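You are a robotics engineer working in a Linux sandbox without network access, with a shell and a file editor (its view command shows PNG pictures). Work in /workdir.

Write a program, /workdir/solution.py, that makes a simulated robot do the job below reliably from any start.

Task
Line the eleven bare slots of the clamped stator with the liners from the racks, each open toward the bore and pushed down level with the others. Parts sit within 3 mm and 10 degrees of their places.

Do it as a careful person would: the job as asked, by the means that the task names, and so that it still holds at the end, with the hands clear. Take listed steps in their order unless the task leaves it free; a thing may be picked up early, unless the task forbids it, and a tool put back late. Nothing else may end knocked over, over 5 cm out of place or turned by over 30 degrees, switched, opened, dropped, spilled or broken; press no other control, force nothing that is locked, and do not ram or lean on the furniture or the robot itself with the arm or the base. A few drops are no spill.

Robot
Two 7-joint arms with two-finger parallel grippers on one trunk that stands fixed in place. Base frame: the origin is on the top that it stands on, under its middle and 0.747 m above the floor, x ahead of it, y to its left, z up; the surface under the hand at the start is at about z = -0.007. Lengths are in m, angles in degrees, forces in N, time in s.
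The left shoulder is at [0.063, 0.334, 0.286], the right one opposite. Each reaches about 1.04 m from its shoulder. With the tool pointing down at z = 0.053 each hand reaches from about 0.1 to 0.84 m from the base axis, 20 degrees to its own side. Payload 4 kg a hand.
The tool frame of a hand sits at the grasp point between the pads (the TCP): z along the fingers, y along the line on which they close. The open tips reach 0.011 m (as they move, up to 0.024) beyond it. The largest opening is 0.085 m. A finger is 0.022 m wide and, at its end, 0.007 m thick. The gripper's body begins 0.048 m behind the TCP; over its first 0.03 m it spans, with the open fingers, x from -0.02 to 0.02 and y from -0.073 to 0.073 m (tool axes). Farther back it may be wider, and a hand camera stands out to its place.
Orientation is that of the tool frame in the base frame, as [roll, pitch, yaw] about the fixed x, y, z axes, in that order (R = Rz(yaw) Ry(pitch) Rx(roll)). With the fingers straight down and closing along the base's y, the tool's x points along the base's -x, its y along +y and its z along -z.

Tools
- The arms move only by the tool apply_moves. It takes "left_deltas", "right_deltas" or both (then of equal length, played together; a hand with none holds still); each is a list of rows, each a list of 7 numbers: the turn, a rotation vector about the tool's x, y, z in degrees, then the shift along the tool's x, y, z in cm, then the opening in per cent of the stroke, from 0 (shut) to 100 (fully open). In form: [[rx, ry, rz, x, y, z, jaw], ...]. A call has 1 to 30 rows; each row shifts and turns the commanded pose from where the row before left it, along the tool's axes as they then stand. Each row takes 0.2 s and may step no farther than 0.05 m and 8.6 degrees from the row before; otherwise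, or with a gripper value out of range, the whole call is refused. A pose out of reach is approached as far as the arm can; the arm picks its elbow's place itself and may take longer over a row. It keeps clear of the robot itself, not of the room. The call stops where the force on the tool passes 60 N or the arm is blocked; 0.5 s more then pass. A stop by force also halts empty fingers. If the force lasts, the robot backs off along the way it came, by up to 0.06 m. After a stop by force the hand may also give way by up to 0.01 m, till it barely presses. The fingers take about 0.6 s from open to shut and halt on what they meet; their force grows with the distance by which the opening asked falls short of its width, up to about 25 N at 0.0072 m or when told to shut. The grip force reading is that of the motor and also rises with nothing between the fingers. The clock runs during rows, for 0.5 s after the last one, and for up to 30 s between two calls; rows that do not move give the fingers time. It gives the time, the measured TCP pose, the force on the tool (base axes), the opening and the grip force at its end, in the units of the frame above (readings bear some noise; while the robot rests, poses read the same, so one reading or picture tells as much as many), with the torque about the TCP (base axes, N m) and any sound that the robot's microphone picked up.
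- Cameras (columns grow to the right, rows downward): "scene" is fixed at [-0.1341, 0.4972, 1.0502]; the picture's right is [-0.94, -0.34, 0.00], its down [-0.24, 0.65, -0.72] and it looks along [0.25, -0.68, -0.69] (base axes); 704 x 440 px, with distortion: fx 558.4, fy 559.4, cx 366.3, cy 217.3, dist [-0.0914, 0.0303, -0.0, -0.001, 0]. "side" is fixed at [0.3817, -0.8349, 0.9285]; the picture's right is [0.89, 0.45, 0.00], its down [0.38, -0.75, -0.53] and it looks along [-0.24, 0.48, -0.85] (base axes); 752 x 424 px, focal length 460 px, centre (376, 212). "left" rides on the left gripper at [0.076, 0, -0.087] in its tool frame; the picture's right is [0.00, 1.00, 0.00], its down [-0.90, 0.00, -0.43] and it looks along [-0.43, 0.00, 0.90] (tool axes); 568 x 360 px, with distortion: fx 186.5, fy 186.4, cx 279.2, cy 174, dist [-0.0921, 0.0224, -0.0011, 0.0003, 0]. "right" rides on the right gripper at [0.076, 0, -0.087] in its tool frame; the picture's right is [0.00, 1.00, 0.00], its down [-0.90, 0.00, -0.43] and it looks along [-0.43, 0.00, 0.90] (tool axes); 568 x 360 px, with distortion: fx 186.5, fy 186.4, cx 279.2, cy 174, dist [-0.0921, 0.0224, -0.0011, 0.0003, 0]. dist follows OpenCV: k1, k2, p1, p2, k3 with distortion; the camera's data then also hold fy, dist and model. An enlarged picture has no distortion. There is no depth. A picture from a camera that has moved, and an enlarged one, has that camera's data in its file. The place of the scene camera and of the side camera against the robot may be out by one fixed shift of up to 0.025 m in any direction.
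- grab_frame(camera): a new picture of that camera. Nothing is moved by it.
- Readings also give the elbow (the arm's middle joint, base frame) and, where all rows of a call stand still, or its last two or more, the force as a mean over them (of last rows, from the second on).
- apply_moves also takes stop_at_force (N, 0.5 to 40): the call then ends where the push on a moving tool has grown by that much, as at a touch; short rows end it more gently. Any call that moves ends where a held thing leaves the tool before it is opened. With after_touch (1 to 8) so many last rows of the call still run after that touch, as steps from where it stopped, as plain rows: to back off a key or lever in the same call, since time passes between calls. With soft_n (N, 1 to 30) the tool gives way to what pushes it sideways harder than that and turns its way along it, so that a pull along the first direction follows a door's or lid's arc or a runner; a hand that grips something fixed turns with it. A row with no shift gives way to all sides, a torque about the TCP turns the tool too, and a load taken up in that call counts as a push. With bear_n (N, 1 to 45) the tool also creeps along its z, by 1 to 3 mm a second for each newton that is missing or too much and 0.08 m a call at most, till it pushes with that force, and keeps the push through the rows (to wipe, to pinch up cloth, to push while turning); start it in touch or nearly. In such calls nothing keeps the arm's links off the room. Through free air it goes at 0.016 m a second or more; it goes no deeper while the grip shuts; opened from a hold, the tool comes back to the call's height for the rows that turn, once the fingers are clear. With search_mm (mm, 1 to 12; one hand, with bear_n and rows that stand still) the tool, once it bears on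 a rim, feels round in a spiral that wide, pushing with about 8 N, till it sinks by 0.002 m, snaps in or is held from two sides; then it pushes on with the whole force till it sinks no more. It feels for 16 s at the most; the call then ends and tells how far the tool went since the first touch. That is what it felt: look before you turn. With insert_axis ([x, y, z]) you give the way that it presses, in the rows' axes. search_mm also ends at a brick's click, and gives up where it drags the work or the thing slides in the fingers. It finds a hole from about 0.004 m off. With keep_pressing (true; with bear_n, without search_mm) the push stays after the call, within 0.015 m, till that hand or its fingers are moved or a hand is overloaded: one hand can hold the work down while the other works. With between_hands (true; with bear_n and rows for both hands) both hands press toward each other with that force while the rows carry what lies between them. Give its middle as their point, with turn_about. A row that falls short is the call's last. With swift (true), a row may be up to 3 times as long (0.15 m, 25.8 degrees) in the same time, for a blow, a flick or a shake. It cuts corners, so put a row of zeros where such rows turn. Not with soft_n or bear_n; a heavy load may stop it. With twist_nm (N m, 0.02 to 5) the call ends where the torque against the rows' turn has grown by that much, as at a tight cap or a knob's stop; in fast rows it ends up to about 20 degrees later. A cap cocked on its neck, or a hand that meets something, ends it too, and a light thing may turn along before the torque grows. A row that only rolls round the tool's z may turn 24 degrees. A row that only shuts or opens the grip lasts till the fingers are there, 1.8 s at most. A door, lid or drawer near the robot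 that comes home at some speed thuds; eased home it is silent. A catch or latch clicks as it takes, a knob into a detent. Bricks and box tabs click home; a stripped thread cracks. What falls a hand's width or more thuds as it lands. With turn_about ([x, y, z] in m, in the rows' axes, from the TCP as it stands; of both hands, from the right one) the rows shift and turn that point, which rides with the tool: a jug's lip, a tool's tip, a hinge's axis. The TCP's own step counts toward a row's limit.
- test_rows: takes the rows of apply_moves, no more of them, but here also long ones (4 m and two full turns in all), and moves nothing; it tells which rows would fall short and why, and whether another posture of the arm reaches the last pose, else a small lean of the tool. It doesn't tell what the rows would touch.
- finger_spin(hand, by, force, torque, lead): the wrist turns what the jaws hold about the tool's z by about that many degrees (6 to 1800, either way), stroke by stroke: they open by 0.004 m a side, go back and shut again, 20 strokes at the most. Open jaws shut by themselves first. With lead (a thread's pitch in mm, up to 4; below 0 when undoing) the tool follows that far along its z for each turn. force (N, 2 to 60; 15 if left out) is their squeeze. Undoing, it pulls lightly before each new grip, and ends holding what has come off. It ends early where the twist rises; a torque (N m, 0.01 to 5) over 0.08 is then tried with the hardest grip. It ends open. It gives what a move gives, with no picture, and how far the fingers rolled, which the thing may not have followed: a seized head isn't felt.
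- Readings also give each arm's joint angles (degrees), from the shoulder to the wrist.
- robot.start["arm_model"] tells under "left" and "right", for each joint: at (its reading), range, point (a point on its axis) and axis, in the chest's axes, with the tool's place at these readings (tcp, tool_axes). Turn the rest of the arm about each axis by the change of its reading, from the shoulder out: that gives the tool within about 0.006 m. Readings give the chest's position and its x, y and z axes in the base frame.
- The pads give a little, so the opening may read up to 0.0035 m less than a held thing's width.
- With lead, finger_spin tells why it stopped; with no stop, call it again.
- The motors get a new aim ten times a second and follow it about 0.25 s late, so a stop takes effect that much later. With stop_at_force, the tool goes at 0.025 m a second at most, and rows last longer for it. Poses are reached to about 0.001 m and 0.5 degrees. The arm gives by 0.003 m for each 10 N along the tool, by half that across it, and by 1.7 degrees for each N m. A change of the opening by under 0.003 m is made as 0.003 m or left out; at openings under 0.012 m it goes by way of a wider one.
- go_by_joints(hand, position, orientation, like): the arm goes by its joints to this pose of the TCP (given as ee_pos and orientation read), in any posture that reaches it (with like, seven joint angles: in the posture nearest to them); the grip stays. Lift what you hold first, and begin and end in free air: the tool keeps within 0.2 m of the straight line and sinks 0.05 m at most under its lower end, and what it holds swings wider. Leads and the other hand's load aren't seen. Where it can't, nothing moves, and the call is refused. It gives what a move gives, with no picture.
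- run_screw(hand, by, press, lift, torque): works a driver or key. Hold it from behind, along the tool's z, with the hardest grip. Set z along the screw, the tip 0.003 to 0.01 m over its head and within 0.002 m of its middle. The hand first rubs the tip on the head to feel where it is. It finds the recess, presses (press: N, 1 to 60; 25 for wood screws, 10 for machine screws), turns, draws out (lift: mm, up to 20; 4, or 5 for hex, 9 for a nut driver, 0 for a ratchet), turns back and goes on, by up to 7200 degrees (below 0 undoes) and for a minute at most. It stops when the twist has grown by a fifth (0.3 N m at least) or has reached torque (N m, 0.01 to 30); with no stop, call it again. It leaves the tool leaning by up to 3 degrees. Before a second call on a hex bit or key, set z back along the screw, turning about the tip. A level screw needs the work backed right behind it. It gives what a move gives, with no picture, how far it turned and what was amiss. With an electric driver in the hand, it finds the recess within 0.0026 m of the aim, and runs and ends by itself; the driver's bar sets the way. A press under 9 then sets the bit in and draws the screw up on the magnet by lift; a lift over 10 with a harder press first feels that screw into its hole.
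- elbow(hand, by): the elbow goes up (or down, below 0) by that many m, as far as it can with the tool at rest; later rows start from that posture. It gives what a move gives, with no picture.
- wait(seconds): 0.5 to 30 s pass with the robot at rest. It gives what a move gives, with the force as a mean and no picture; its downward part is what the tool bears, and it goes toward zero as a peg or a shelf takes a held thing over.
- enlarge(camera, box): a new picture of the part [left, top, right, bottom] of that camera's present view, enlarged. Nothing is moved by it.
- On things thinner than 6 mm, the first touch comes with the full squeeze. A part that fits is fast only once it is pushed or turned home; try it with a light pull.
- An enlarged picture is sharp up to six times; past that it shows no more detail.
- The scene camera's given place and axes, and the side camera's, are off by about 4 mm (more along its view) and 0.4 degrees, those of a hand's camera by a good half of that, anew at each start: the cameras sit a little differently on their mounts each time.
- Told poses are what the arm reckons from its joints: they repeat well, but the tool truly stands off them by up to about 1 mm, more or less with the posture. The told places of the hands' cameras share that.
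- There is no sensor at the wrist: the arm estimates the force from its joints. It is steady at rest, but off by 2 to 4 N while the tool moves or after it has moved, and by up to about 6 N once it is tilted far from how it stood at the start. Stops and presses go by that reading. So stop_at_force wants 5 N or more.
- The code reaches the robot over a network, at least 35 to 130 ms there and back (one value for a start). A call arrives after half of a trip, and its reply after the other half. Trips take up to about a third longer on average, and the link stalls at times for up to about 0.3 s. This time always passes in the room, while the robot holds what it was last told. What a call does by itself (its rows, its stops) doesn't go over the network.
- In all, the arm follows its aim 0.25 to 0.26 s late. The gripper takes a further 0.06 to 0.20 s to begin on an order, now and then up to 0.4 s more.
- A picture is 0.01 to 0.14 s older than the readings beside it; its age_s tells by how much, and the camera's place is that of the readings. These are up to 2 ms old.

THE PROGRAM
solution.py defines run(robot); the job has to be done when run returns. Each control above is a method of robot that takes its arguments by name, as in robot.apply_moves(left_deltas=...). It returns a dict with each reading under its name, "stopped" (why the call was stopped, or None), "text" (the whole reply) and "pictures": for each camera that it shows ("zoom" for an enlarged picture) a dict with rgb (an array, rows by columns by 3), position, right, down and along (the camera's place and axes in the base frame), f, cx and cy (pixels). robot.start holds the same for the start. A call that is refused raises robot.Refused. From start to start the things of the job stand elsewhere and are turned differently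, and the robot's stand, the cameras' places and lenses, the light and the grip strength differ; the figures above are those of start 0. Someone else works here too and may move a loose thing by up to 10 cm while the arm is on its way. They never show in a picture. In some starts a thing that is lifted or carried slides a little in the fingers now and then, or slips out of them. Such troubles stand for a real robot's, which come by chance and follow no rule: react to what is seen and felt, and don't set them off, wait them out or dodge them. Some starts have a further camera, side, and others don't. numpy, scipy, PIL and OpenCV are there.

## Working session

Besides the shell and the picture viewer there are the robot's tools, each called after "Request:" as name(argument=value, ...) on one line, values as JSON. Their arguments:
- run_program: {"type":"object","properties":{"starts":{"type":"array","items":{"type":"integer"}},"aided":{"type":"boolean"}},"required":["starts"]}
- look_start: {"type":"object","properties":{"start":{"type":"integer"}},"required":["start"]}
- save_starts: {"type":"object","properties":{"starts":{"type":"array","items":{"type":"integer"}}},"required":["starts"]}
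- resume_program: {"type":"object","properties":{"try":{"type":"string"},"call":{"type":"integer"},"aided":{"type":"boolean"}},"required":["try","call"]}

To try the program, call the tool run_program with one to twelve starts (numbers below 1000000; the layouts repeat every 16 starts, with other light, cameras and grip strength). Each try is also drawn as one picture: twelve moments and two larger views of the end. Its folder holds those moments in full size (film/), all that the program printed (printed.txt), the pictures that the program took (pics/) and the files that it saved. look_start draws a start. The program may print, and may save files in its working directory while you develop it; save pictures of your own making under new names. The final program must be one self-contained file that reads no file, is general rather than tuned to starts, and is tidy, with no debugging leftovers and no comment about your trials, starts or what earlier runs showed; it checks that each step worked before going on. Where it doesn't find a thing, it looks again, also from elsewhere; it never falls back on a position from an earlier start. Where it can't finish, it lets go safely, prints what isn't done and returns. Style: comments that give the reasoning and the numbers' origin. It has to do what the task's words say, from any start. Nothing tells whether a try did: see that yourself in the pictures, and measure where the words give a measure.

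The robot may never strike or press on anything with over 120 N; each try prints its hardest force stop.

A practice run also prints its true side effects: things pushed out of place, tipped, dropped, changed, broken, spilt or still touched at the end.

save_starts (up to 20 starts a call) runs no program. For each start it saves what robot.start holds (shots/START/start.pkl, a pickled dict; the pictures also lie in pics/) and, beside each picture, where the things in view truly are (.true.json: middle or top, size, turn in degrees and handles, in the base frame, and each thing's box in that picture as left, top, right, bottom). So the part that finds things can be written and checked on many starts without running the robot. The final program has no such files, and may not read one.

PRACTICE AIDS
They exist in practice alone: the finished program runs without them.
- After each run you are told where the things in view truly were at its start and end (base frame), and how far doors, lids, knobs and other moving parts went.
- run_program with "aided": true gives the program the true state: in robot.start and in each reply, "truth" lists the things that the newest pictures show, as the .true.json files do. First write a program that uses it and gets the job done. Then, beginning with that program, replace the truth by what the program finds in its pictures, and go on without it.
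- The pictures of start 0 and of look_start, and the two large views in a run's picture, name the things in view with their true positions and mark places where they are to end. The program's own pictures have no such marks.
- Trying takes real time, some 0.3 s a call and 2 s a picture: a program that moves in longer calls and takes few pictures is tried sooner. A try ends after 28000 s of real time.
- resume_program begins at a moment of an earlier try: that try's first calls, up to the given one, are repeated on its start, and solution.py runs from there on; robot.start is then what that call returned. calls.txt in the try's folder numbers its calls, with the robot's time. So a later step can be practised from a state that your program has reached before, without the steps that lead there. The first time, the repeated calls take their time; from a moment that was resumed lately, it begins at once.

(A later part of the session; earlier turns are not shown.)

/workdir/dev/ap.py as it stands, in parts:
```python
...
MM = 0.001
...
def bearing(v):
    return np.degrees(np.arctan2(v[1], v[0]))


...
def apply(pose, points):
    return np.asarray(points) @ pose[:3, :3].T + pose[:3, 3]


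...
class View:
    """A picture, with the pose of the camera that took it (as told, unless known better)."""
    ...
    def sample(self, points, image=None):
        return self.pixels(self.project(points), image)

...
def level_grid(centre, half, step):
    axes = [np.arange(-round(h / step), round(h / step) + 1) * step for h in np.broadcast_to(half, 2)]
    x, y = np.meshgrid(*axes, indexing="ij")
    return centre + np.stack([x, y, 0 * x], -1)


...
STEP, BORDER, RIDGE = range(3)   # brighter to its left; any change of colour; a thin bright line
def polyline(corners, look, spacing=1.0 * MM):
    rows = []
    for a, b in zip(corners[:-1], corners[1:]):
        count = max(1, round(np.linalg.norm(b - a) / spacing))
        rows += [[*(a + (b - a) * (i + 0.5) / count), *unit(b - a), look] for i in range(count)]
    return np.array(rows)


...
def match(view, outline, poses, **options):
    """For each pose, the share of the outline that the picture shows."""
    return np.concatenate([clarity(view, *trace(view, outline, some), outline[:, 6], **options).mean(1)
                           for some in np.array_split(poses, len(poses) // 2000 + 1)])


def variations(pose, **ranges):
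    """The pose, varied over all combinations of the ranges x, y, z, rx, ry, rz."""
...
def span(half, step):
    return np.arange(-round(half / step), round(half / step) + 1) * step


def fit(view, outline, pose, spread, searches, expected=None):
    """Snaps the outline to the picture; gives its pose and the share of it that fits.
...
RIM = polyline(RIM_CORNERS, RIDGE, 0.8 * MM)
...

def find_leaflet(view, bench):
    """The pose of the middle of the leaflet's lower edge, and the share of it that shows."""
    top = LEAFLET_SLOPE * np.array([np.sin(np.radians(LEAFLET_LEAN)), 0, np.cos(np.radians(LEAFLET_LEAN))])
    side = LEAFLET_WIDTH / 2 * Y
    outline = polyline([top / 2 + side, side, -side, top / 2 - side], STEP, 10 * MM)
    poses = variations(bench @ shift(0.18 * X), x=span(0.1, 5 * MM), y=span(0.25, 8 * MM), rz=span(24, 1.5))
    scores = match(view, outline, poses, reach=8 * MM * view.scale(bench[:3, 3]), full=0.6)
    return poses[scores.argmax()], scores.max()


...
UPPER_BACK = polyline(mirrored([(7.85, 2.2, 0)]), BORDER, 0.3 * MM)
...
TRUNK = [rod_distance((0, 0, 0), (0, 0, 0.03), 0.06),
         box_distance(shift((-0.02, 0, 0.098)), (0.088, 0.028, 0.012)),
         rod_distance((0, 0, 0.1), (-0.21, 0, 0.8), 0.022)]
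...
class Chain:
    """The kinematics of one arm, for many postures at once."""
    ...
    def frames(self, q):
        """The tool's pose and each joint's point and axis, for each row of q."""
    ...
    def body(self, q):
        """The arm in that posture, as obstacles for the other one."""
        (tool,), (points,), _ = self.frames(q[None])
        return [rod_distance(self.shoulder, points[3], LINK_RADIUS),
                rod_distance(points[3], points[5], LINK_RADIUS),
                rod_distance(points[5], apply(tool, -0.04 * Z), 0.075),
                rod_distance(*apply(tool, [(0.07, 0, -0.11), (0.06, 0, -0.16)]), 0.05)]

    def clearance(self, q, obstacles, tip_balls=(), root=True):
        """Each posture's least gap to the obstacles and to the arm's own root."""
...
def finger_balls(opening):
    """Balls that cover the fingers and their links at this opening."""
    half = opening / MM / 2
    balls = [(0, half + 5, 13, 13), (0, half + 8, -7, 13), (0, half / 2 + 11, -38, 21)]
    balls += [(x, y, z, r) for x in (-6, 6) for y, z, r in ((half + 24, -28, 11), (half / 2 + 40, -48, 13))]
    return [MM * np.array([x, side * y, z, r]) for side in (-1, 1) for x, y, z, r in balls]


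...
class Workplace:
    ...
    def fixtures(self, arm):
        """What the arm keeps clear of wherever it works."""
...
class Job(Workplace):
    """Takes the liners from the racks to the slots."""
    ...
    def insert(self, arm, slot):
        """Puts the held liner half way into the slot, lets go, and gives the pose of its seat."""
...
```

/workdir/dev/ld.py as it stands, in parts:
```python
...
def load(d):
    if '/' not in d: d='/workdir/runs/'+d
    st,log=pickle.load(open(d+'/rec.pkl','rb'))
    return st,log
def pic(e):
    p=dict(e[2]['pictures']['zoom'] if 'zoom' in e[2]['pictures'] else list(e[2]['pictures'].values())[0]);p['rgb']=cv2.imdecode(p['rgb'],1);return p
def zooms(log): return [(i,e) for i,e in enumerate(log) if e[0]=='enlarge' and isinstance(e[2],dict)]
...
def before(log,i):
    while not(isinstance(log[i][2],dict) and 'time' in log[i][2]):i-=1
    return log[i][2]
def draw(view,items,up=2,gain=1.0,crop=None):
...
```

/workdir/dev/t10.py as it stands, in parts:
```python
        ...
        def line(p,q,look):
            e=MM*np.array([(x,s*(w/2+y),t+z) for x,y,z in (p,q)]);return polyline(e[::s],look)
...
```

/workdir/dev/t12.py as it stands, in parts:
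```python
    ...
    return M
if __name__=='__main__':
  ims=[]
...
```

```bash
cd /workdir && cat dev/build.sh dev/tr.py dev/rec.py dev/ld.py dev/ed.py; ls runs | tail -30
```

```text
#!/bin/bash
# build.sh [dev tail]
cd /workdir
cat src/a_head.py src/b_view.py src/b2_stator.py src/b3_bench.py $(ls src/b4*.py 2>/dev/null) src/c_plan.py src/d_arm.py $(ls src/[ef]*.py 2>/dev/null) > dev/ap.py
cat dev/ap.py "$@" > solution.py

# ---- dev tracing
_lh, _ls, _note, _settle = locate_held, locate_slot, Arm.note, Arm.settle
def locate_held(view, liner, *a):
    r = _lh(view, liner, *a); E = np.linalg.inv(liner) @ r[0]
    print('   held', round(r[1], 2), E[:3, 3] * 1e3, turn_between(liner, r[0]), 'tip', (apply(E, .076 * Z) - .076 * Z) * 1e3, end=' ')
    return r
def locate_slot(view, stator, *a):
    r = _ls(view, stator, *a); print('| slot', round(r[1], 2), (r[0] - stator)[:3, 3] * 1e3); return r
def note(self, reply, aim):
    import inspect
    who = [f.function for f in inspect.stack()[1:5]]
    extra = {k: v for k, v in reply.items() if not k.startswith(('left', 'right', 'chest')) and k not in ('time', 'stopped', 'text', 'pictures', 'truth')}
    off = np.array(reply[self.hand + '_ee_pos']) - aim[:3, 3]
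    if ((reply['stopped'] or np.linalg.norm(off) > .003) and 'push_home' not in who) or any('sound' in k or 'hear' in k for k in extra):
        print('   !!', reply['time'], who, reply['stopped'], reply[self.hand + '_wrist_force'], reply[self.hand + '_grip_width'], off * 1e3, extra)
    return _note(self, reply, aim)
Arm.note = note
def settle(self, pose, point):
    t = self.reply['time']; _settle(self, pose, point)
    print('   settle', round(self.reply['time'] - t, 1), ((apply(self.pose, point) - apply(pose, point)) @ pose[:3, :3]) * 1e3)
Arm.settle = settle

_sight = Job.sight
def sight(self, arm, slot):
    before = arm.pose @ arm.held
    r = _sight(self, arm, slot)
    L = arm.pose @ arm.held; c = apply(L, .038 * Z)
    T = [t for t in arm.robot.last.get('truth', []) if 'slot liner' in t['name']]
    if T:
        t = min(T, key=lambda t: np.linalg.norm(t['centre'] - c))
        d = (t['centre'] - apply(before, .038 * Z)) @ before[:3, :3] * 1e3; e = (t['centre'] - c) @ L[:3, :3] * 1e3
        if max(np.linalg.norm(d), np.linalg.norm(e)) > 2: print('   !! slid', len(arm.robot.log) - 1, d, 'err', e, t['tilt'], t['yaw'] + 90 - bearing(before[:, 0]))
    return r
Job.sight = sight

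# ---- dev recorder
import pickle as _pk, traceback as _tb
class _Rec:
    def __init__(s, robot):
        s._r = robot; s.start = robot.start; s.Refused = robot.Refused; s.log = []
    def __getattr__(s, name):
        def call(**kw):
            try:
                r = getattr(s._r, name)(**kw)
            except s._r.Refused as e:
                s.log.append((name, kw, str(e))); raise
            d = dict(r); d['pictures'] = {k: {**v, 'rgb': cv2.imencode('.png', v['rgb'])[1]} for k, v in r.get('pictures', {}).items()}
            d['who'] = [f.name for f in _tb.extract_stack()[-6:-1]]
            s.log.append((name, kw, d)); s.last = r
            return r
        return call
_run = run
def run(robot):
    np.set_printoptions(precision=2, suppress=True, linewidth=200)
    rec = _Rec(robot)
    try:
        _run(rec)
    except Exception:
        print(_tb.format_exc())
    _pk.dump((robot.start, rec.log), open('rec.pkl', 'wb'))
    print(' ' * 3000)
import pickle,cv2,glob,numpy as np
def load(d):
    if '/' not in d: d='/workdir/runs/'+d
    st,log=pickle.load(open(d+'/rec.pkl','rb'))
    return st,log
def pic(e):
    p=dict(e[2]['pictures']['zoom'] if 'zoom' in e[2]['pictures'] else list(e[2]['pictures'].values())[0]);p['rgb']=cv2.imdecode(p['rgb'],1);return p
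def zooms(log): return [(i,e) for i,e in enumerate(log) if e[0]=='enlarge' and isinstance(e[2],dict)]
from scipy.spatial.transform import Rotation as _R
def toolpose(r,h):
    P=np.eye(4);P[:3,3]=r[h+'_ee_pos'];P[:3,:3]=_R.from_euler('xyz',r[h+'_orientation'],degrees=True).as_matrix();return P
def before(log,i):
    while not(isinstance(log[i][2],dict) and 'time' in log[i][2]):i-=1
    return log[i][2]
def draw(view,items,up=2,gain=1.0,crop=None):
    im=cv2.resize((view.rgb*gain).clip(0,255).astype(np.uint8),None,fx=up,fy=up,interpolation=cv2.INTER_CUBIC)
    for pts,col in items:
        for u,v in view.project(pts)*up:
            if 0<=u<im.shape[1] and 0<=v<im.shape[0]: im[int(v),int(u)]=col
    if crop is not None:
        uv=view.project(crop)*up;lo=np.maximum(uv.min(0)-20,0).astype(int);hi=(uv.max(0)+20).astype(int);im=im[lo[1]:hi[1],lo[0]:hi[0]]
    return np.ascontiguousarray(im)
def sub(p,*pairs):
    p='/workdir/src/'+p;s=open(p).read()
    for a,b in pairs:
        assert a in s,(p,a)
        s=s.replace(a,b)
    open(p,'w').write(s)
def cut(p,a,b,new):
    p='/workdir/src/'+p;s=open(p).read();i=s.index(a);j=len(s) if b is None else s.index(b,i+1)
    open(p,'w').write(s[:i]+new+s[j:])
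007_start14
007_start15
007_start4
007_start5
007_start6
007_start7
007_start8
007_start9
008_start2
009_start0
009_start4
009_start8
009_start9
010_start0
010_start10
010_start4
010_start7
011_start4
012_start4
012_start8
013_start16
013_start17
013_start18
013_start19
013_start21
013_start22
013_start23
013_start24
013_start25
013_start27
```

```bash
cd /workdir && for s in 21 27 17; do echo == $s; grep -v -E '^(   held|   settle|   push| *$)' runs/013_start$s/printed.txt | cut -c1-300; done; ls runs/013_start21
```

```text
== 21
left -0.0 3.0 0 [ 0.31 -0.08]
left -0.0 3.0 1 [ 0.29 -0.06]
   !! slid 56 [ 1.07  1.11 -1.62] err [ 0.45  0.86 -1.69] 0 5.06645292205889
   !! slid 58 [ 0.93  0.9  -1.89] err [ 0.86  0.74 -1.78] 0 3.2716795869145265
left -0.0 3.0 2 [ 0.27 -0.03]
   !! slid 77 [-0.02  0.55  0.16] err [0.7  0.6  2.15] 0 0.2950277282808429
right -0.0 3.0 -1 [ 0.22 -0.54]
a liner is no longer where it was seen
right -0.0 3.0 -1 [ 0.22 -0.54]
right -0.0 3.0 -2 [ 0.23 -0.57]
a liner is no longer where it was seen
right -0.0 3.0 -2 [ 0.23 -0.57]
right -0.0 3.0 -3 [ 0.24 -0.6 ]
right -0.0 3.0 -4 [ 0.25 -0.63]
a liner is no longer where it was seen
right -0.0 3.0 -4 [ 0.25 -0.63]
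a liner is no longer where it was seen
bare [-5, -4, 3, 4, 5]
== 27
left -0.0 3.0 0 [0.18 0.03]
right -0.0 3.0 1 [0.15 0.05]
right -0.0 3.0 2 [0.12 0.06]
   !! 145.3 ['take_posture', 'travel', 'line_slots', 'run'] stopped (right hand): the held thing left the tool; the commanded pose is now the measured one [-2.1, -0.6, 0.8] 0.0 [-4.2   9.39 -0.21] {'stopped (right hand)': 'the held thing left the tool; the commanded pose is now the measured one'}
a liner slipped out of the fingers
left -0.0 3.0 -1 [ 0.39 -0.28]
right -0.0 3.0 -2 [ 0.41 -0.3 ]
right -0.0 3.0 -3 [ 0.43 -0.33]
right -0.0 3.0 -4 [ 0.44 -0.36]
right -0.0 3.0 -5 [ 0.46 -0.39]
right -0.0 3.0 3 [0.09 0.08]
the right arm refused a move: it found no way there; nothing moved
right -0.0 3.0 3 [0.09 0.08]
the right arm refused a move: it found no way there; nothing moved
bare [2, 3, 4, 5]
== 17
right -0.0 3.0 0 [0.23 0.28]
left 20.0 3.0 1 [0.21 0.37]
left 20.0 3.0 2 [0.2 0.4]
left -0.0 3.0 -1 [ 0.26 -0.12]
left -0.0 3.0 -2 [ 0.25 -0.15]
left -0.0 3.0 -3 [ 0.24 -0.18]
   !! 234.2 ['take_posture', 'travel', 'line_slots', 'run'] stopped (left hand): the held thing left the tool; the commanded pose is now the measured one [-0.3, 1.0, 1.1] 0.0 [ 15.18 -97.59   5.51] {'heard': 'thud', 'stopped (left hand)': 'the held thing left the tool; the commanded pose is now the 
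a liner slipped out of the fingers
left -0.0 3.0 -4 [ 0.23 -0.21]
left -0.0 3.0 -5 [ 0.23 -0.24]
left 20.0 3.0 3 [0.2  0.43]
   !! slid 212 [ 1.41 -0.95 -1.49] err [ 1.34 -0.87 -1.4 ] 1 -4.081015358890269
right -0.0 3.0 4 [0.23 0.31]
right -0.0 3.0 5 [0.22 0.34]
bare [-3]
calls.txt
film
film.png
pics
printed.txt
rec.pkl
solution.py
```

```bash
cd /workdir && cat > dev/t20.py <<'E'
import sys;sys.path.insert(0,'dev')
from ld import *
import ap
ims=[]
for d in ['013_start21','013_start18','013_start19']:
    st,log=load(d)
    for i,e in zooms(log):
        if 'pick' in e[2]['who']:
            nxt=log[i+1][2]['who']
            ok='pick' in nxt
            print(d,i,ok,pic(e)['rgb'].shape)
            if not ok: ims.append(cv2.resize(pic(e)['rgb'],(640,360)))
while len(ims)%3: ims.append(ims[0]*0)
cv2.imwrite('pics/m.png',np.vstack([np.hstack(ims[i:i+3]) for i in range(0,len(ims),3)])[...,::-1])
E
python dev/t20.py | grep False
```

```text
013_start21 96 False (357, 568, 3)
013_start21 135 False (357, 568, 3)
013_start21 197 False (357, 568, 3)
013_start21 212 False (357, 568, 3)
013_start18 95 False (357, 568, 3)
013_start18 110 False (357, 568, 3)
013_start19 248 False (357, 568, 3)
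```

View /workdir/pics/m.png

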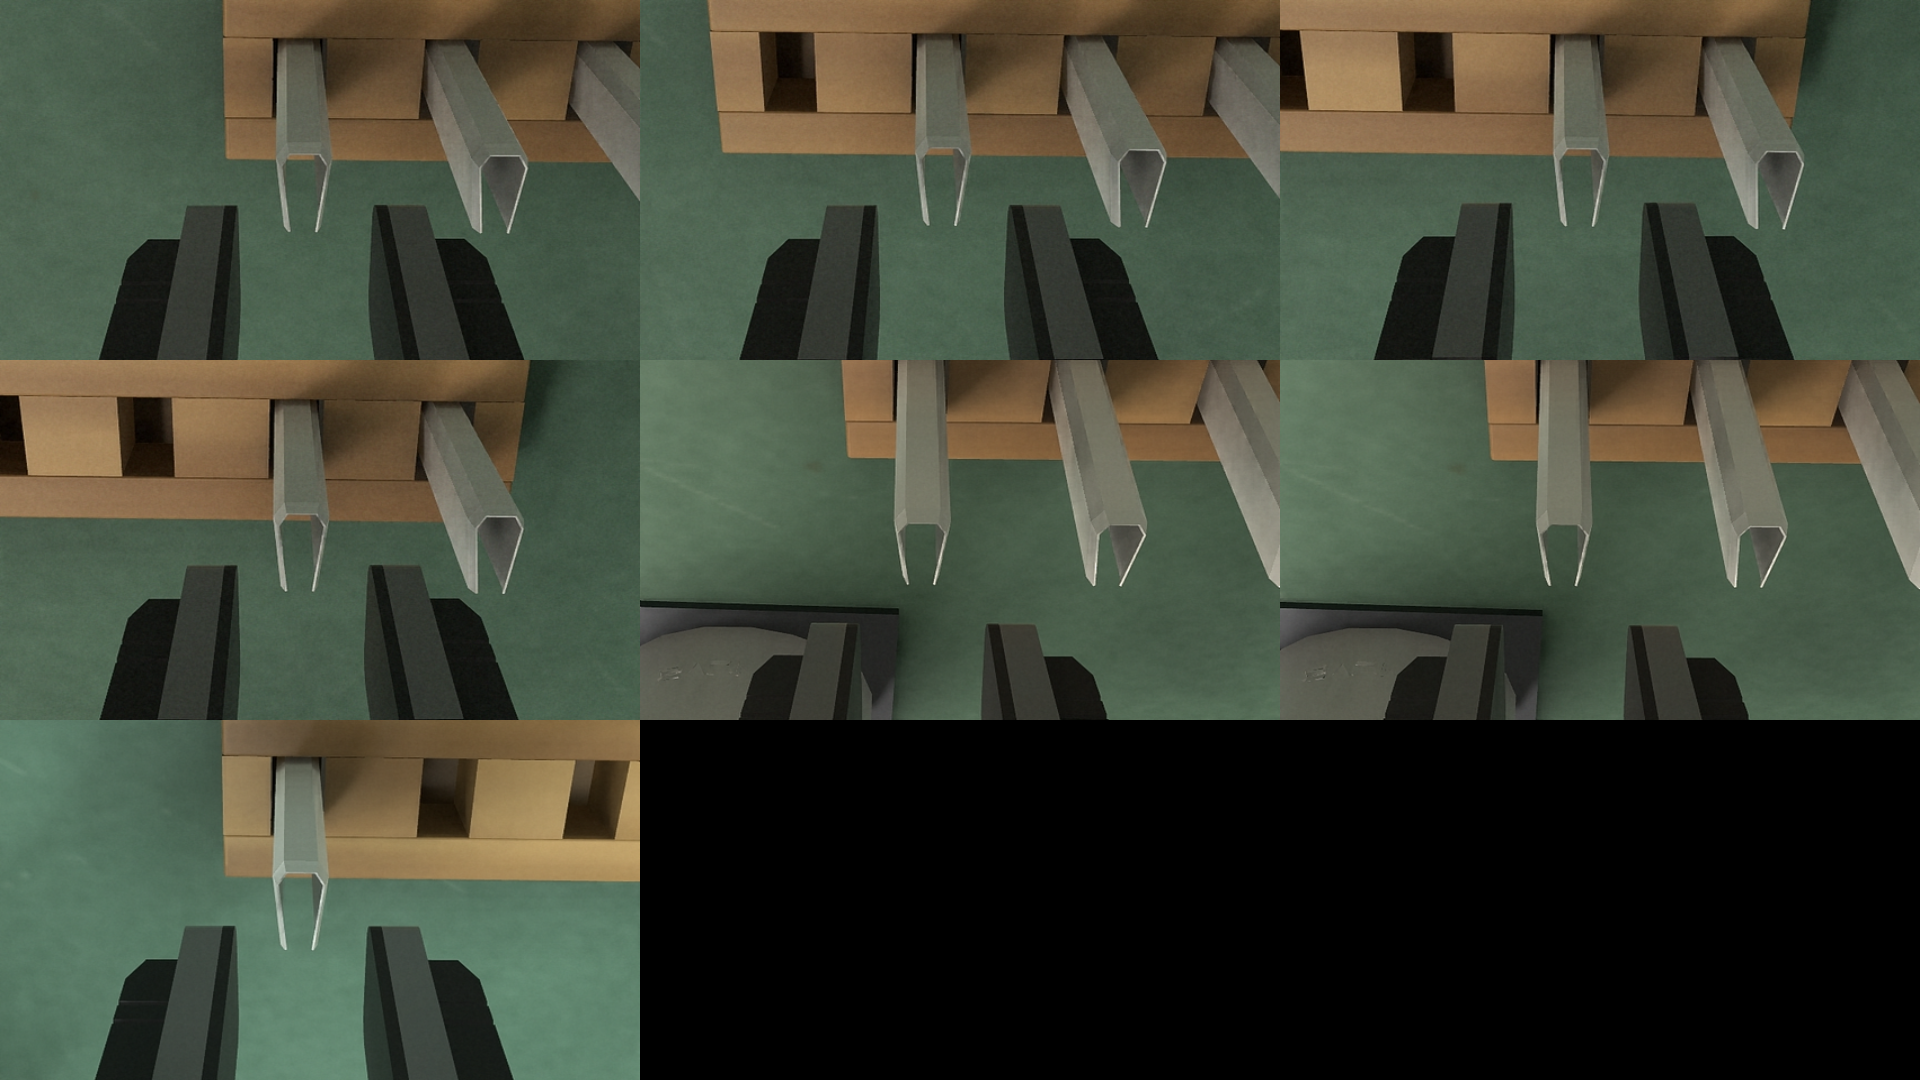

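```bash
cd /workdir && nproc && cat > dev/replay.py <<'E'
"""replay a recorded run with its own solution.py, dumping every look (camera pose + locals of the caller)"""
import sys,os,pickle,inspect,io,contextlib,copy
os.environ['OMP_NUM_THREADS']='1';os.environ['OPENBLAS_NUM_THREADS']='1'
sys.path.insert(0,'/workdir/dev')
from ld import *
class Refused(Exception):pass
class Fake:
    Refused=Refused
    def __init__(s,st,log): s.start=st;s.rec=log;s.i=0;s.log=[]
    def __getattr__(s,name):
        def call(**kw):
            e=s.rec[s.i];s.i+=1;s.log.append(e)
            assert e[0]==name,(s.i,name,e[0])
            if isinstance(e[2],str): raise Refused(e[2])
            r=dict(e[2]);r['pictures']={k:{**v,'rgb':cv2.imdecode(v['rgb'],1)} for k,v in r['pictures'].items()}
            s.last=r
            return r
        return call
def replay(d):
    st,log=load(d);src=open(f'/workdir/runs/{d}/solution.py').read().split('# ---- dev')[0]
    g={};exec(src,g);R=Fake(st,log);out=[]
    look=g['Arm'].look
    def L(self,*a,**k):
        v=look(self,*a,**k);f=inspect.stack()[1]
        loc={k:x for k,x in f.frame.f_locals.items() if isinstance(x,(np.ndarray,int,float))}
        job=f.frame.f_locals['self']
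        out.append(dict(i=R.i-1,who=f.function,hand=self.hand,cam=v.pose,mount=self.camera,tool=self.pose,loc=loc,job={k:copy.deepcopy(x) for k,x in vars(job).items() if k in('stator','bench','leaflet','white','racks','liners','bare')}))
        return v
    g['Arm'].look=L
    with contextlib.redirect_stdout(io.StringIO()):
        try:g['run'](R)
        except Exception as e: print(d,repr(e),file=sys.stderr)
    pickle.dump(out,open(f'/workdir/dev/looks_{d}.pkl','wb'))
if __name__=='__main__':
    from multiprocessing import Pool
    Pool(4).map(replay,sys.argv[1:])
E
time python dev/replay.py $(ls runs | grep -E '^01[23]')
```

```text
2
real	4m25.124s
user	8m37.616s
sys	0m3.681s
```

```bash
cd /workdir && cat >> dev/ld.py <<'E'
def looks(d,who=None):
    import ap,os
    st,log=load(d);p=f'/workdir/dev/looks_{d}.pkl'
    for l in pickle.load(open(p if os.path.exists(p) else f'/workdir/runs/{d}/looks.pkl','rb')):
        if who is None or l['who'] in who:
            e=log[l['i']];l['view']=ap.View(pic(e),l['cam']);l['truth']=[t for t in e[2].get('truth',[])];l['run']=d
            l['liners']=[t for t in l['truth'] if 'slot liner' in t['name']]
            yield l
def runs(*pre):
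    import os
    return sorted(d for d in os.listdir('/workdir/runs') if d.startswith(pre))
def mont(ims,n=3,size=(640,360),out='/workdir/pics/m.png'):
    ims=[cv2.resize(i,size) for i in ims]
    while len(ims)%n: ims.append(ims[0]*0)
    cv2.imwrite(out,np.vstack([np.hstack(ims[i:i+n]) for i in range(0,len(ims),n)])[...,::-1])
E
cat > dev/t21.py <<'E'
import sys;sys.path.insert(0,'dev')
from ld import *
from ap import *
np.set_printoptions(precision=2,suppress=True,linewidth=200)
def flanks(a,b): return np.vstack([polyline(MM * np.array([(6, y, a), (6, y, b)]), BORDER, 2 * MM) for y in (-4.6, 4.6)])
RACKED=np.vstack([RIM[RIM[:,0]<5*MM],UPPER_BACK,flanks(6,46)])
for d in runs('012','013'):
    rows=[]
    for l in looks(d,['pick']):
        v=l['view'];L=l['loc']['liner']
        P=variations(L,x=span(8*MM,.4*MM),y=span(8*MM,.3*MM),rz=span(6,3))
        sc=match(v,RACKED,P,reach=2,full=.3)
        F,share=fit(v,RACKED,P[sc.argmax()],(5,5,.01,1,.01,5),(.8,.4))
        t=min(l['liners'],key=lambda t:np.linalg.norm(t['centre']-L[:3,3]))
        e=(t['centre']-apply(F,.038*Z))@L[:3,:3]*1e3
        rows.append([sc.max(),share,*e,(t['yaw']+90-bearing(F[:,0])+180)%360-180,*((F-L)[:3,3]@L[:3,:3]*1e3)[:2]])
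    rows=np.array(rows);print(d,rows.min(0),rows.max(0))
E
time python dev/t21.py
```

```text
012_start4 [ 0.62  0.72 -0.8  -0.48  0.76  0.08 -0.7  -1.03] [0.77 0.99 0.42 0.52 0.76 0.42 0.38 0.93]
012_start8 [ 0.55  0.61 -0.27 -0.77 -0.3  -0.35 -0.6  -0.48] [ 0.65  0.95  0.68  0.34 -0.29  0.17  0.47  0.16]
013_start16 [ 0.62  0.83 -0.26 -0.56  0.08 -0.42 -0.92 -0.7 ] [0.71 1.   1.3  0.74 0.08 0.64 0.36 0.88]
013_start17 [ 0.59  0.79 -1.17 -0.3   0.29 -0.53 -2.39 -0.65] [0.79 0.97 1.3  1.14 0.29 0.63 1.84 0.87]
013_start18 [ 0.63  0.72 -1.17 -0.8  -0.37 -0.23 -1.13 -1.45] [ 0.83  0.97  1.58  1.59 -0.37  0.19  0.53  0.25]
013_start19 [ 0.62  0.77 -0.8  -0.58  0.67 -0.37 -1.81 -0.59] [0.75 0.95 1.6  0.56 0.68 0.29 0.52 0.86]
013_start21 [ 0.61  0.74  0.02 -0.47 -0.13 -0.51 -1.67 -0.29] [ 0.71  0.92  2.18  0.86 -0.13  0.56 -0.15  1.1 ]
013_start22 [ 0.58  0.76 -0.17 -0.67 -0.    0.03 -1.76 -0.01] [0.66 0.94 1.42 0.44 0.   1.14 0.64 0.93]
013_start23 [ 0.5   0.69 -0.04 -1.07 -0.07 -0.67 -1.92 -0.4 ] [ 0.65  0.93  2.34  0.35 -0.07  0.2   0.24  0.59]
013_start24 [ 0.57  0.68 -0.5  -0.89  0.07 -0.27 -0.54  0.19] [0.73 0.98 0.75 1.28 0.07 0.34 0.6  0.94]
013_start25 [ 0.6   0.78 -0.25 -1.51  0.25 -0.26 -1.5  -0.44] [ 0.75  1.    1.38  0.4   0.25  0.75 -0.04  0.52]
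013_start27 [ 0.58  0.69 -0.5  -0.87  0.51 -0.43 -1.34 -0.23] [ 0.72  0.99  0.67  1.31  0.51 -0.05  0.78  1.56]
real	0m55.432s
user	0m51.093s
sys	0m5.915s
```

```bash
cd /workdir && cat > dev/t22.py <<'E'
import sys;sys.path.insert(0,'dev')
from ld import *
from ap import *
np.set_printoptions(precision=3,suppress=True,linewidth=200)
st,log=load('013_start27')
ch={h:Chain(st,h) for h in('left','right')}
for i,e in enumerate(log):
    if isinstance(e[2],str):
        r=before(log,i);print(i,e[2],[x[0] for x in log[i-2:i]],r['who']);print(' to',np.array(e[1]['position']),np.array(e[1]['orientation']),np.array(e[1]['like']))
        for h in('left','right'):print('  ',h,r[h+'_ee_pos'],r[h+'_orientation'],r[h+'_joint angles'])
        a=np.array(r['right_joint angles']);b=np.array(e[1]['like']);q=np.linspace(a,b,15)
        print(ch['right'].frames(q)[0][:,:3,3].T)
        for o in TRUNK+ch['left'].body(np.array(r['left_joint angles'])): print(ch['right'].clearance(q,[o],finger_balls(.009),root=False))
        print(ch['right'].clearance(q,[],finger_balls(.009)))
print(ch['right'].limits)
E
python dev/t22.py
```

```text
207 it found no way there; nothing moved ['apply_moves', 'go_by_joints'] ['run', 'line_slots', 'make_way', 'travel', 'take_posture']
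 to [0.093 0.082 0.301] [180.     -0.     60.158] [ 83.319  15.15   -2.431  89.919   0.665  74.934 -25.692]
   left [0.1595, 0.1565, 0.4496] [-180.0, 0.0, -59.7] [56.5, -14.7, -2.1, 92.5, -0.5, 102.2, 1.1]
   right [0.3188, -0.1863, 0.1862] [-179.9, -0.4, -27.2] [25.9, 8.0, -3.5, 123.2, 1.0, 48.5, -57.3]
[[ 0.319  0.317  0.312  0.306  0.297  0.285  0.272  0.256  0.238  0.218  0.196  0.173  0.148  0.121  0.093]
 [-0.186 -0.163 -0.139 -0.116 -0.092 -0.069 -0.047 -0.026 -0.006  0.013  0.031  0.046  0.06   0.072  0.082]
 [ 0.186  0.193  0.201  0.209  0.216  0.224  0.232  0.241  0.249  0.257  0.266  0.275  0.283  0.292  0.301]]
[0.323 0.313 0.302 0.292 0.281 0.27  0.259 0.249 0.239 0.23  0.223 0.217 0.213 0.212 0.212]
[0.284 0.278 0.265 0.253 0.24  0.228 0.217 0.206 0.196 0.185 0.176 0.17  0.167 0.169 0.175]
[0.285 0.284 0.282 0.281 0.27  0.257 0.244 0.229 0.215 0.199 0.183 0.167 0.15  0.132 0.114]
[0.461 0.442 0.417 0.39  0.362 0.334 0.306 0.279 0.252 0.227 0.205 0.186 0.171 0.159 0.136]
[0.328 0.312 0.295 0.275 0.253 0.232 0.208 0.184 0.16  0.137 0.116 0.097 0.083 0.073 0.069]
[ 0.247  0.225  0.202  0.178  0.154  0.128  0.102  0.076  0.05   0.025  0.001 -0.019 -0.042 -0.05  -0.052]
[ 0.209  0.186  0.162  0.137  0.111  0.085  0.058  0.032  0.006 -0.018 -0.038 -0.048 -0.045 -0.029 -0.006]
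[0.166 0.173 0.18  0.186 0.191 0.196 0.201 0.205 0.209 0.212 0.214 0.216 0.218 0.219 0.219]
229 it found no way there; nothing moved ['apply_moves', 'apply_moves'] ['run', 'line_slots', 'pick', 'lift', 'move']
 to [0.095 0.081 0.301] [179.77    0.149  60.179] [ 81.608  15.316  -4.566  89.7     1.4    75.258 -26.206]
   left [0.1596, 0.1566, 0.4497] [179.9, -0.3, -60.1] [59.0, -15.0, -0.4, 92.7, -0.2, 102.0, 0.8]
   right [0.0947, 0.0815, 0.1813] [179.8, 0.1, 60.2] [81.9, 22.4, -4.3, 103.6, 2.2, 54.3, -27.0]
[[0.095 0.095 0.095 0.095 0.095 0.095 0.095 0.096 0.095 0.095 0.095 0.095 0.095 0.095 0.095]
 [0.081 0.082 0.083 0.084 0.085 0.086 0.086 0.086 0.086 0.086 0.085 0.084 0.083 0.082 0.081]
 [0.181 0.189 0.198 0.206 0.214 0.223 0.231 0.24  0.248 0.257 0.266 0.275 0.284 0.292 0.301]]
[0.111 0.118 0.125 0.132 0.139 0.146 0.153 0.161 0.168 0.175 0.183 0.19  0.197 0.205 0.212]
[0.07  0.077 0.084 0.091 0.098 0.105 0.113 0.12  0.128 0.136 0.143 0.151 0.159 0.167 0.175]
[0.082 0.085 0.088 0.09  0.093 0.096 0.098 0.1   0.103 0.105 0.107 0.109 0.111 0.113 0.115]
[0.112 0.112 0.111 0.111 0.112 0.113 0.115 0.117 0.119 0.122 0.124 0.127 0.13  0.133 0.137]
[0.162 0.156 0.151 0.145 0.139 0.134 0.128 0.12  0.113 0.105 0.098 0.09  0.083 0.076 0.069]
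[-0.031 -0.032 -0.033 -0.034 -0.034 -0.035 -0.035 -0.035 -0.035 -0.035 -0.034 -0.034 -0.041 -0.047 -0.052]
[ 0.017  0.013  0.008  0.005  0.001 -0.001 -0.004 -0.005 -0.006 -0.006 -0.007 -0.007 -0.008 -0.008 -0.008]
[0.212 0.213 0.214 0.215 0.216 0.217 0.217 0.218 0.218 0.219 0.219 0.219 0.219 0.219 0.219]
[[-175.  175.]
 [-126.  126.]
 [-175.  175.]
 [   2.  145.]
 [-175.  175.]
 [-117.  117.]
 [-175.  175.]]
```

```bash
cd /workdir && cat > dev/t22.py <<'E'
import sys;sys.path.insert(0,'dev')
from ld import *
from ap import *
np.set_printoptions(precision=3,suppress=True,linewidth=200)
st,log=load('013_start27')
for i in list(range(200,230)):
    e=log[i]
    if e[0]=='go_by_joints':print(i,e[1]['hand'],np.array(e[1]['position']),np.array(e[1]['like']),e[2]['who'] if isinstance(e[2],dict) else e[2])
class R: start=st
J=Job(R)
l=[l for l in looks('013_start27') if l['i']<207][-1]
vars(J).update(l['job']);print(J.stator,J.leaflet)
idle=J.arms[0]
print(idle.chain.rests,idle.chain.frames(idle.chain.rests)[0][:,:3,3])
print(idle.chain.clearance(idle.chain.rests,J.fixtures(idle)))
for o in J.fixtures(idle):print(idle.chain.clearance(idle.chain.rests,[o],root=False))
E
python dev/t22.py
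```

```text
206 left [0.16  0.157 0.45 ] [ 57.569 -14.72   -1.341  92.482  -0.349 102.245   1.08 ] ['run', 'line_slots', 'make_way', 'travel', 'take_posture']
207 right [0.093 0.082 0.301] [ 83.319  15.15   -2.431  89.919   0.665  74.934 -25.692] it found no way there; nothing moved
210 right [ 0.469 -0.335  0.406] [ -3.079  13.185  -2.973  73.226   0.686  93.595 -59.783] ['find_liners', 'watch', 'go_to_any', 'travel', 'take_posture']
212 right [ 0.406 -0.3    0.27 ] [  0.023   8.153  -5.391 104.934   0.838  66.94  -65.7  ] ['find_liners', 'watch', 'go_to_any', 'travel', 'take_posture']
215 left [0.059 0.041 0.406] [80.019 -3.187 -9.19  91.417 -0.51  91.74   0.81 ] ['find_liners', 'watch', 'go_to_any', 'travel', 'take_posture']
217 left [0.128 0.103 0.27 ] [ 67.442  -6.98   -4.91  120.191  -0.651  66.776  47.961] ['find_liners', 'watch', 'go_to_any', 'travel', 'take_posture']
220 left [0.16  0.157 0.45 ] [ 57.569 -14.72   -1.341  92.482  -0.349 102.245   1.08 ] ['run', 'line_slots', 'make_way', 'travel', 'take_posture']
221 right [ 0.16  -0.157  0.45 ] [ 62.335 -14.818   1.755  92.568   0.468 102.232  -0.553] ['run', 'run', 'line_slots', 'travel', 'take_posture']
222 right [0.093 0.082 0.181] [ 83.444  22.273  -2.335 103.779   1.102  53.959 -26.107] ['run', 'run', 'line_slots', 'travel', 'take_posture']
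229 right [0.095 0.081 0.301] [ 81.608  15.316  -4.566  89.7     1.4    75.258 -26.206] it found no way there; nothing moved
[[ 0.667 -0.745 -0.     0.268]
 [ 0.745  0.667  0.    -0.16 ]
 [-0.    -0.     1.     0.076]
 [ 0.     0.     0.     1.   ]] [[ 0.52  -0.854 -0.     0.42 ]
 [ 0.854  0.52   0.    -0.061]
 [-0.    -0.     1.    -0.004]
 [ 0.     0.     0.     1.   ]]
[[ 87.569 -14.72   -1.341  92.482  -0.349 102.245   1.08 ]
 [ 57.569 -14.72   -1.341  92.482  -0.349 102.245   1.08 ]
 [ 27.569 -14.72   -1.341  92.482  -0.349 102.245   1.08 ]
 [ -2.431 -14.72   -1.341  92.482  -0.349 102.245   1.08 ]
 [-32.431 -14.72   -1.341  92.482  -0.349 102.245   1.08 ]
 [-62.431 -14.72   -1.341  92.482  -0.349 102.245   1.08 ]
 [-92.431 -14.72   -1.341  92.482  -0.349 102.245   1.08 ]] [[0.06  0.13  0.45 ]
 [0.16  0.157 0.45 ]
 [0.233 0.23  0.45 ]
 [0.26  0.33  0.45 ]
 [0.233 0.43  0.45 ]
 [0.16  0.503 0.45 ]
 [0.06  0.53  0.45 ]]
[-0.022  0.025 -0.001 -0.107 -0.179 -0.187 -0.125]
[0.412 0.407 0.399 0.388 0.378 0.371 0.37 ]
[0.393 0.39  0.381 0.369 0.358 0.35  0.347]
[0.137 0.221 0.289 0.273 0.233 0.218 0.241]
[0.323 0.38  0.464 0.541 0.523 0.502 0.493]
[-0.022  0.025 -0.001 -0.107 -0.179 -0.187 -0.125]
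[0.357 0.357 0.357 0.357 0.357 0.357 0.357]
[0.275 0.251 0.25  0.252 0.293 0.278 0.264]
```

View /workdir/runs/013_start27/film.png

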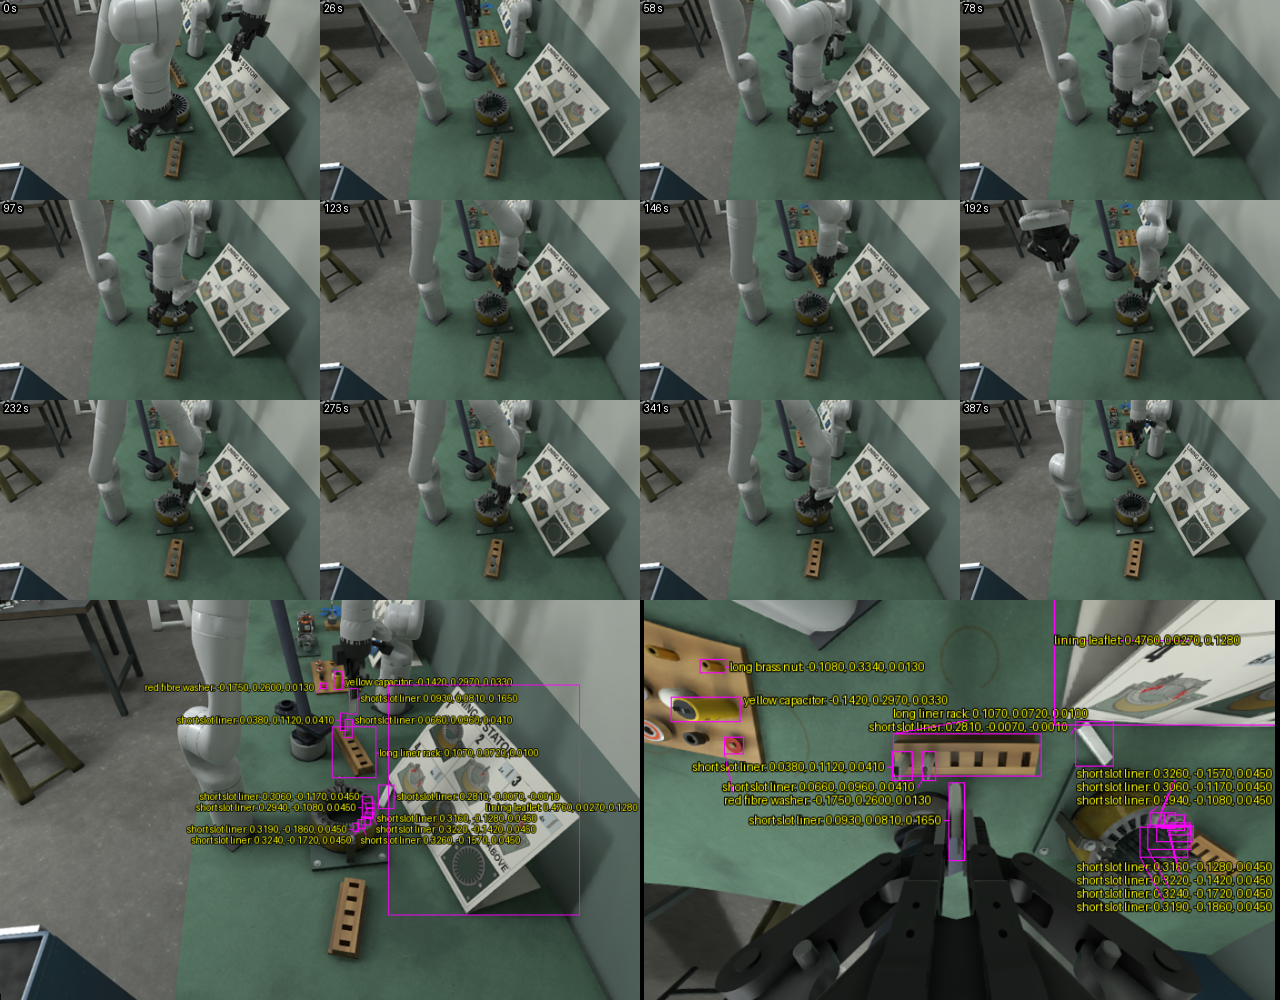

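```bash
cd /workdir && ls shots | wc -l && cat > dev/t23.py <<'E'
import sys;sys.path.insert(0,'dev')
from ld import *
from ap import *
ims=[]
for d in runs('012','013'):
    st,log=load(d)
    l=next(looks(d,['find_leaflet']));B=l['job']['bench']
    v=View(st['pictures']['scene'])
    g=level_grid(np.array([.1,0,0]),(.6,.9),.003)[::-1,::-1]
    im=np.ascontiguousarray(np.nan_to_num(v.sample(apply(B,g))).astype(np.uint8))
    px=lambda p:(int((.9-p[1])/.003),int((.7-p[0])/.003))
    cv2.line(im,px((.34,-.9)),px((.34,.9)),(255,0,0),1)
    for y in(-.334,.334):cv2.circle(im,px(apply(np.linalg.inv(B),[.06,y,0])),18,(255,255,0),1)
    cv2.putText(im,d,(5,20),0,.6,(255,255,255));ims.append(im)
mont(ims,3,(600,400))
E
python dev/t23.py
```

```text
16
```

View /workdir/pics/m.png

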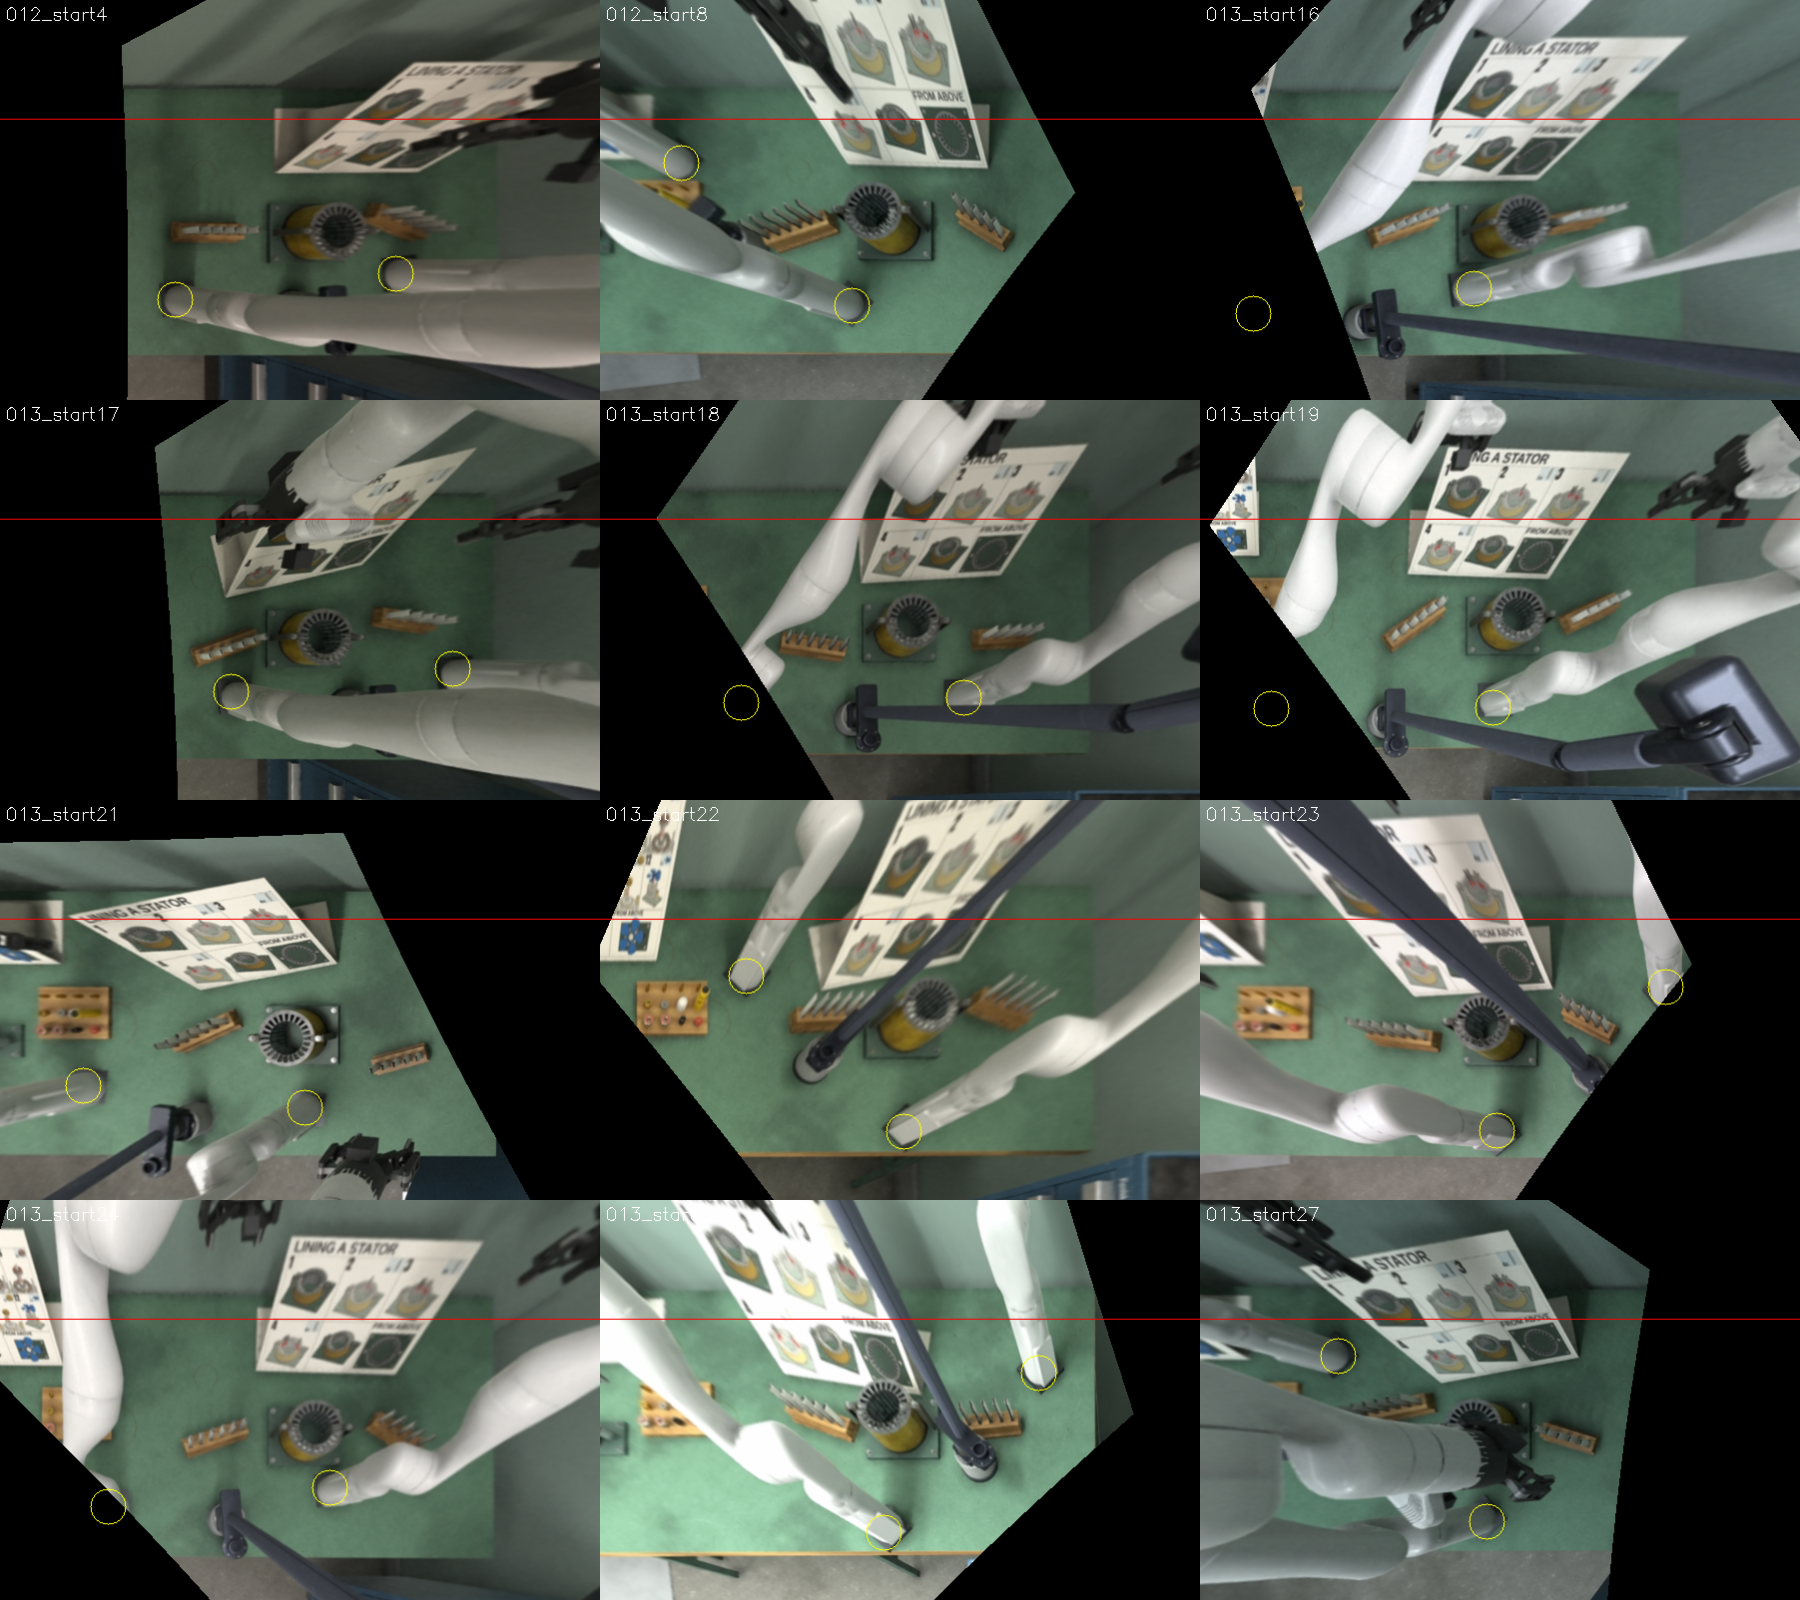

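```bash
cd /workdir && cat > dev/t23.py <<'E'
import sys;sys.path.insert(0,'dev')
from ld import *
from ap import *
ims=[]
for d in ['013_start18','013_start22','013_start19','013_start24']:
    st,log=load(d)
    l=next(looks(d,['find_leaflet']));B=l['job']['bench']
    v=View(st['pictures']['scene'])
    its=[]
    for y,c in((-.6,(255,0,0)),(-.8,(255,255,0)),(-1.,(0,255,255))):
        its.append((apply(B,np.linspace((.43,y,-.747),(.43,y,.8),600)),c))
        its.append((apply(B,np.linspace((.43,y,-.747),(-1.5,y,-.747),600)),c))
    ims.append(draw(v,its,1.3,1.4))
mont(ims,2,(915,572))
E
python dev/t23.py
```

```text
(no output)
```

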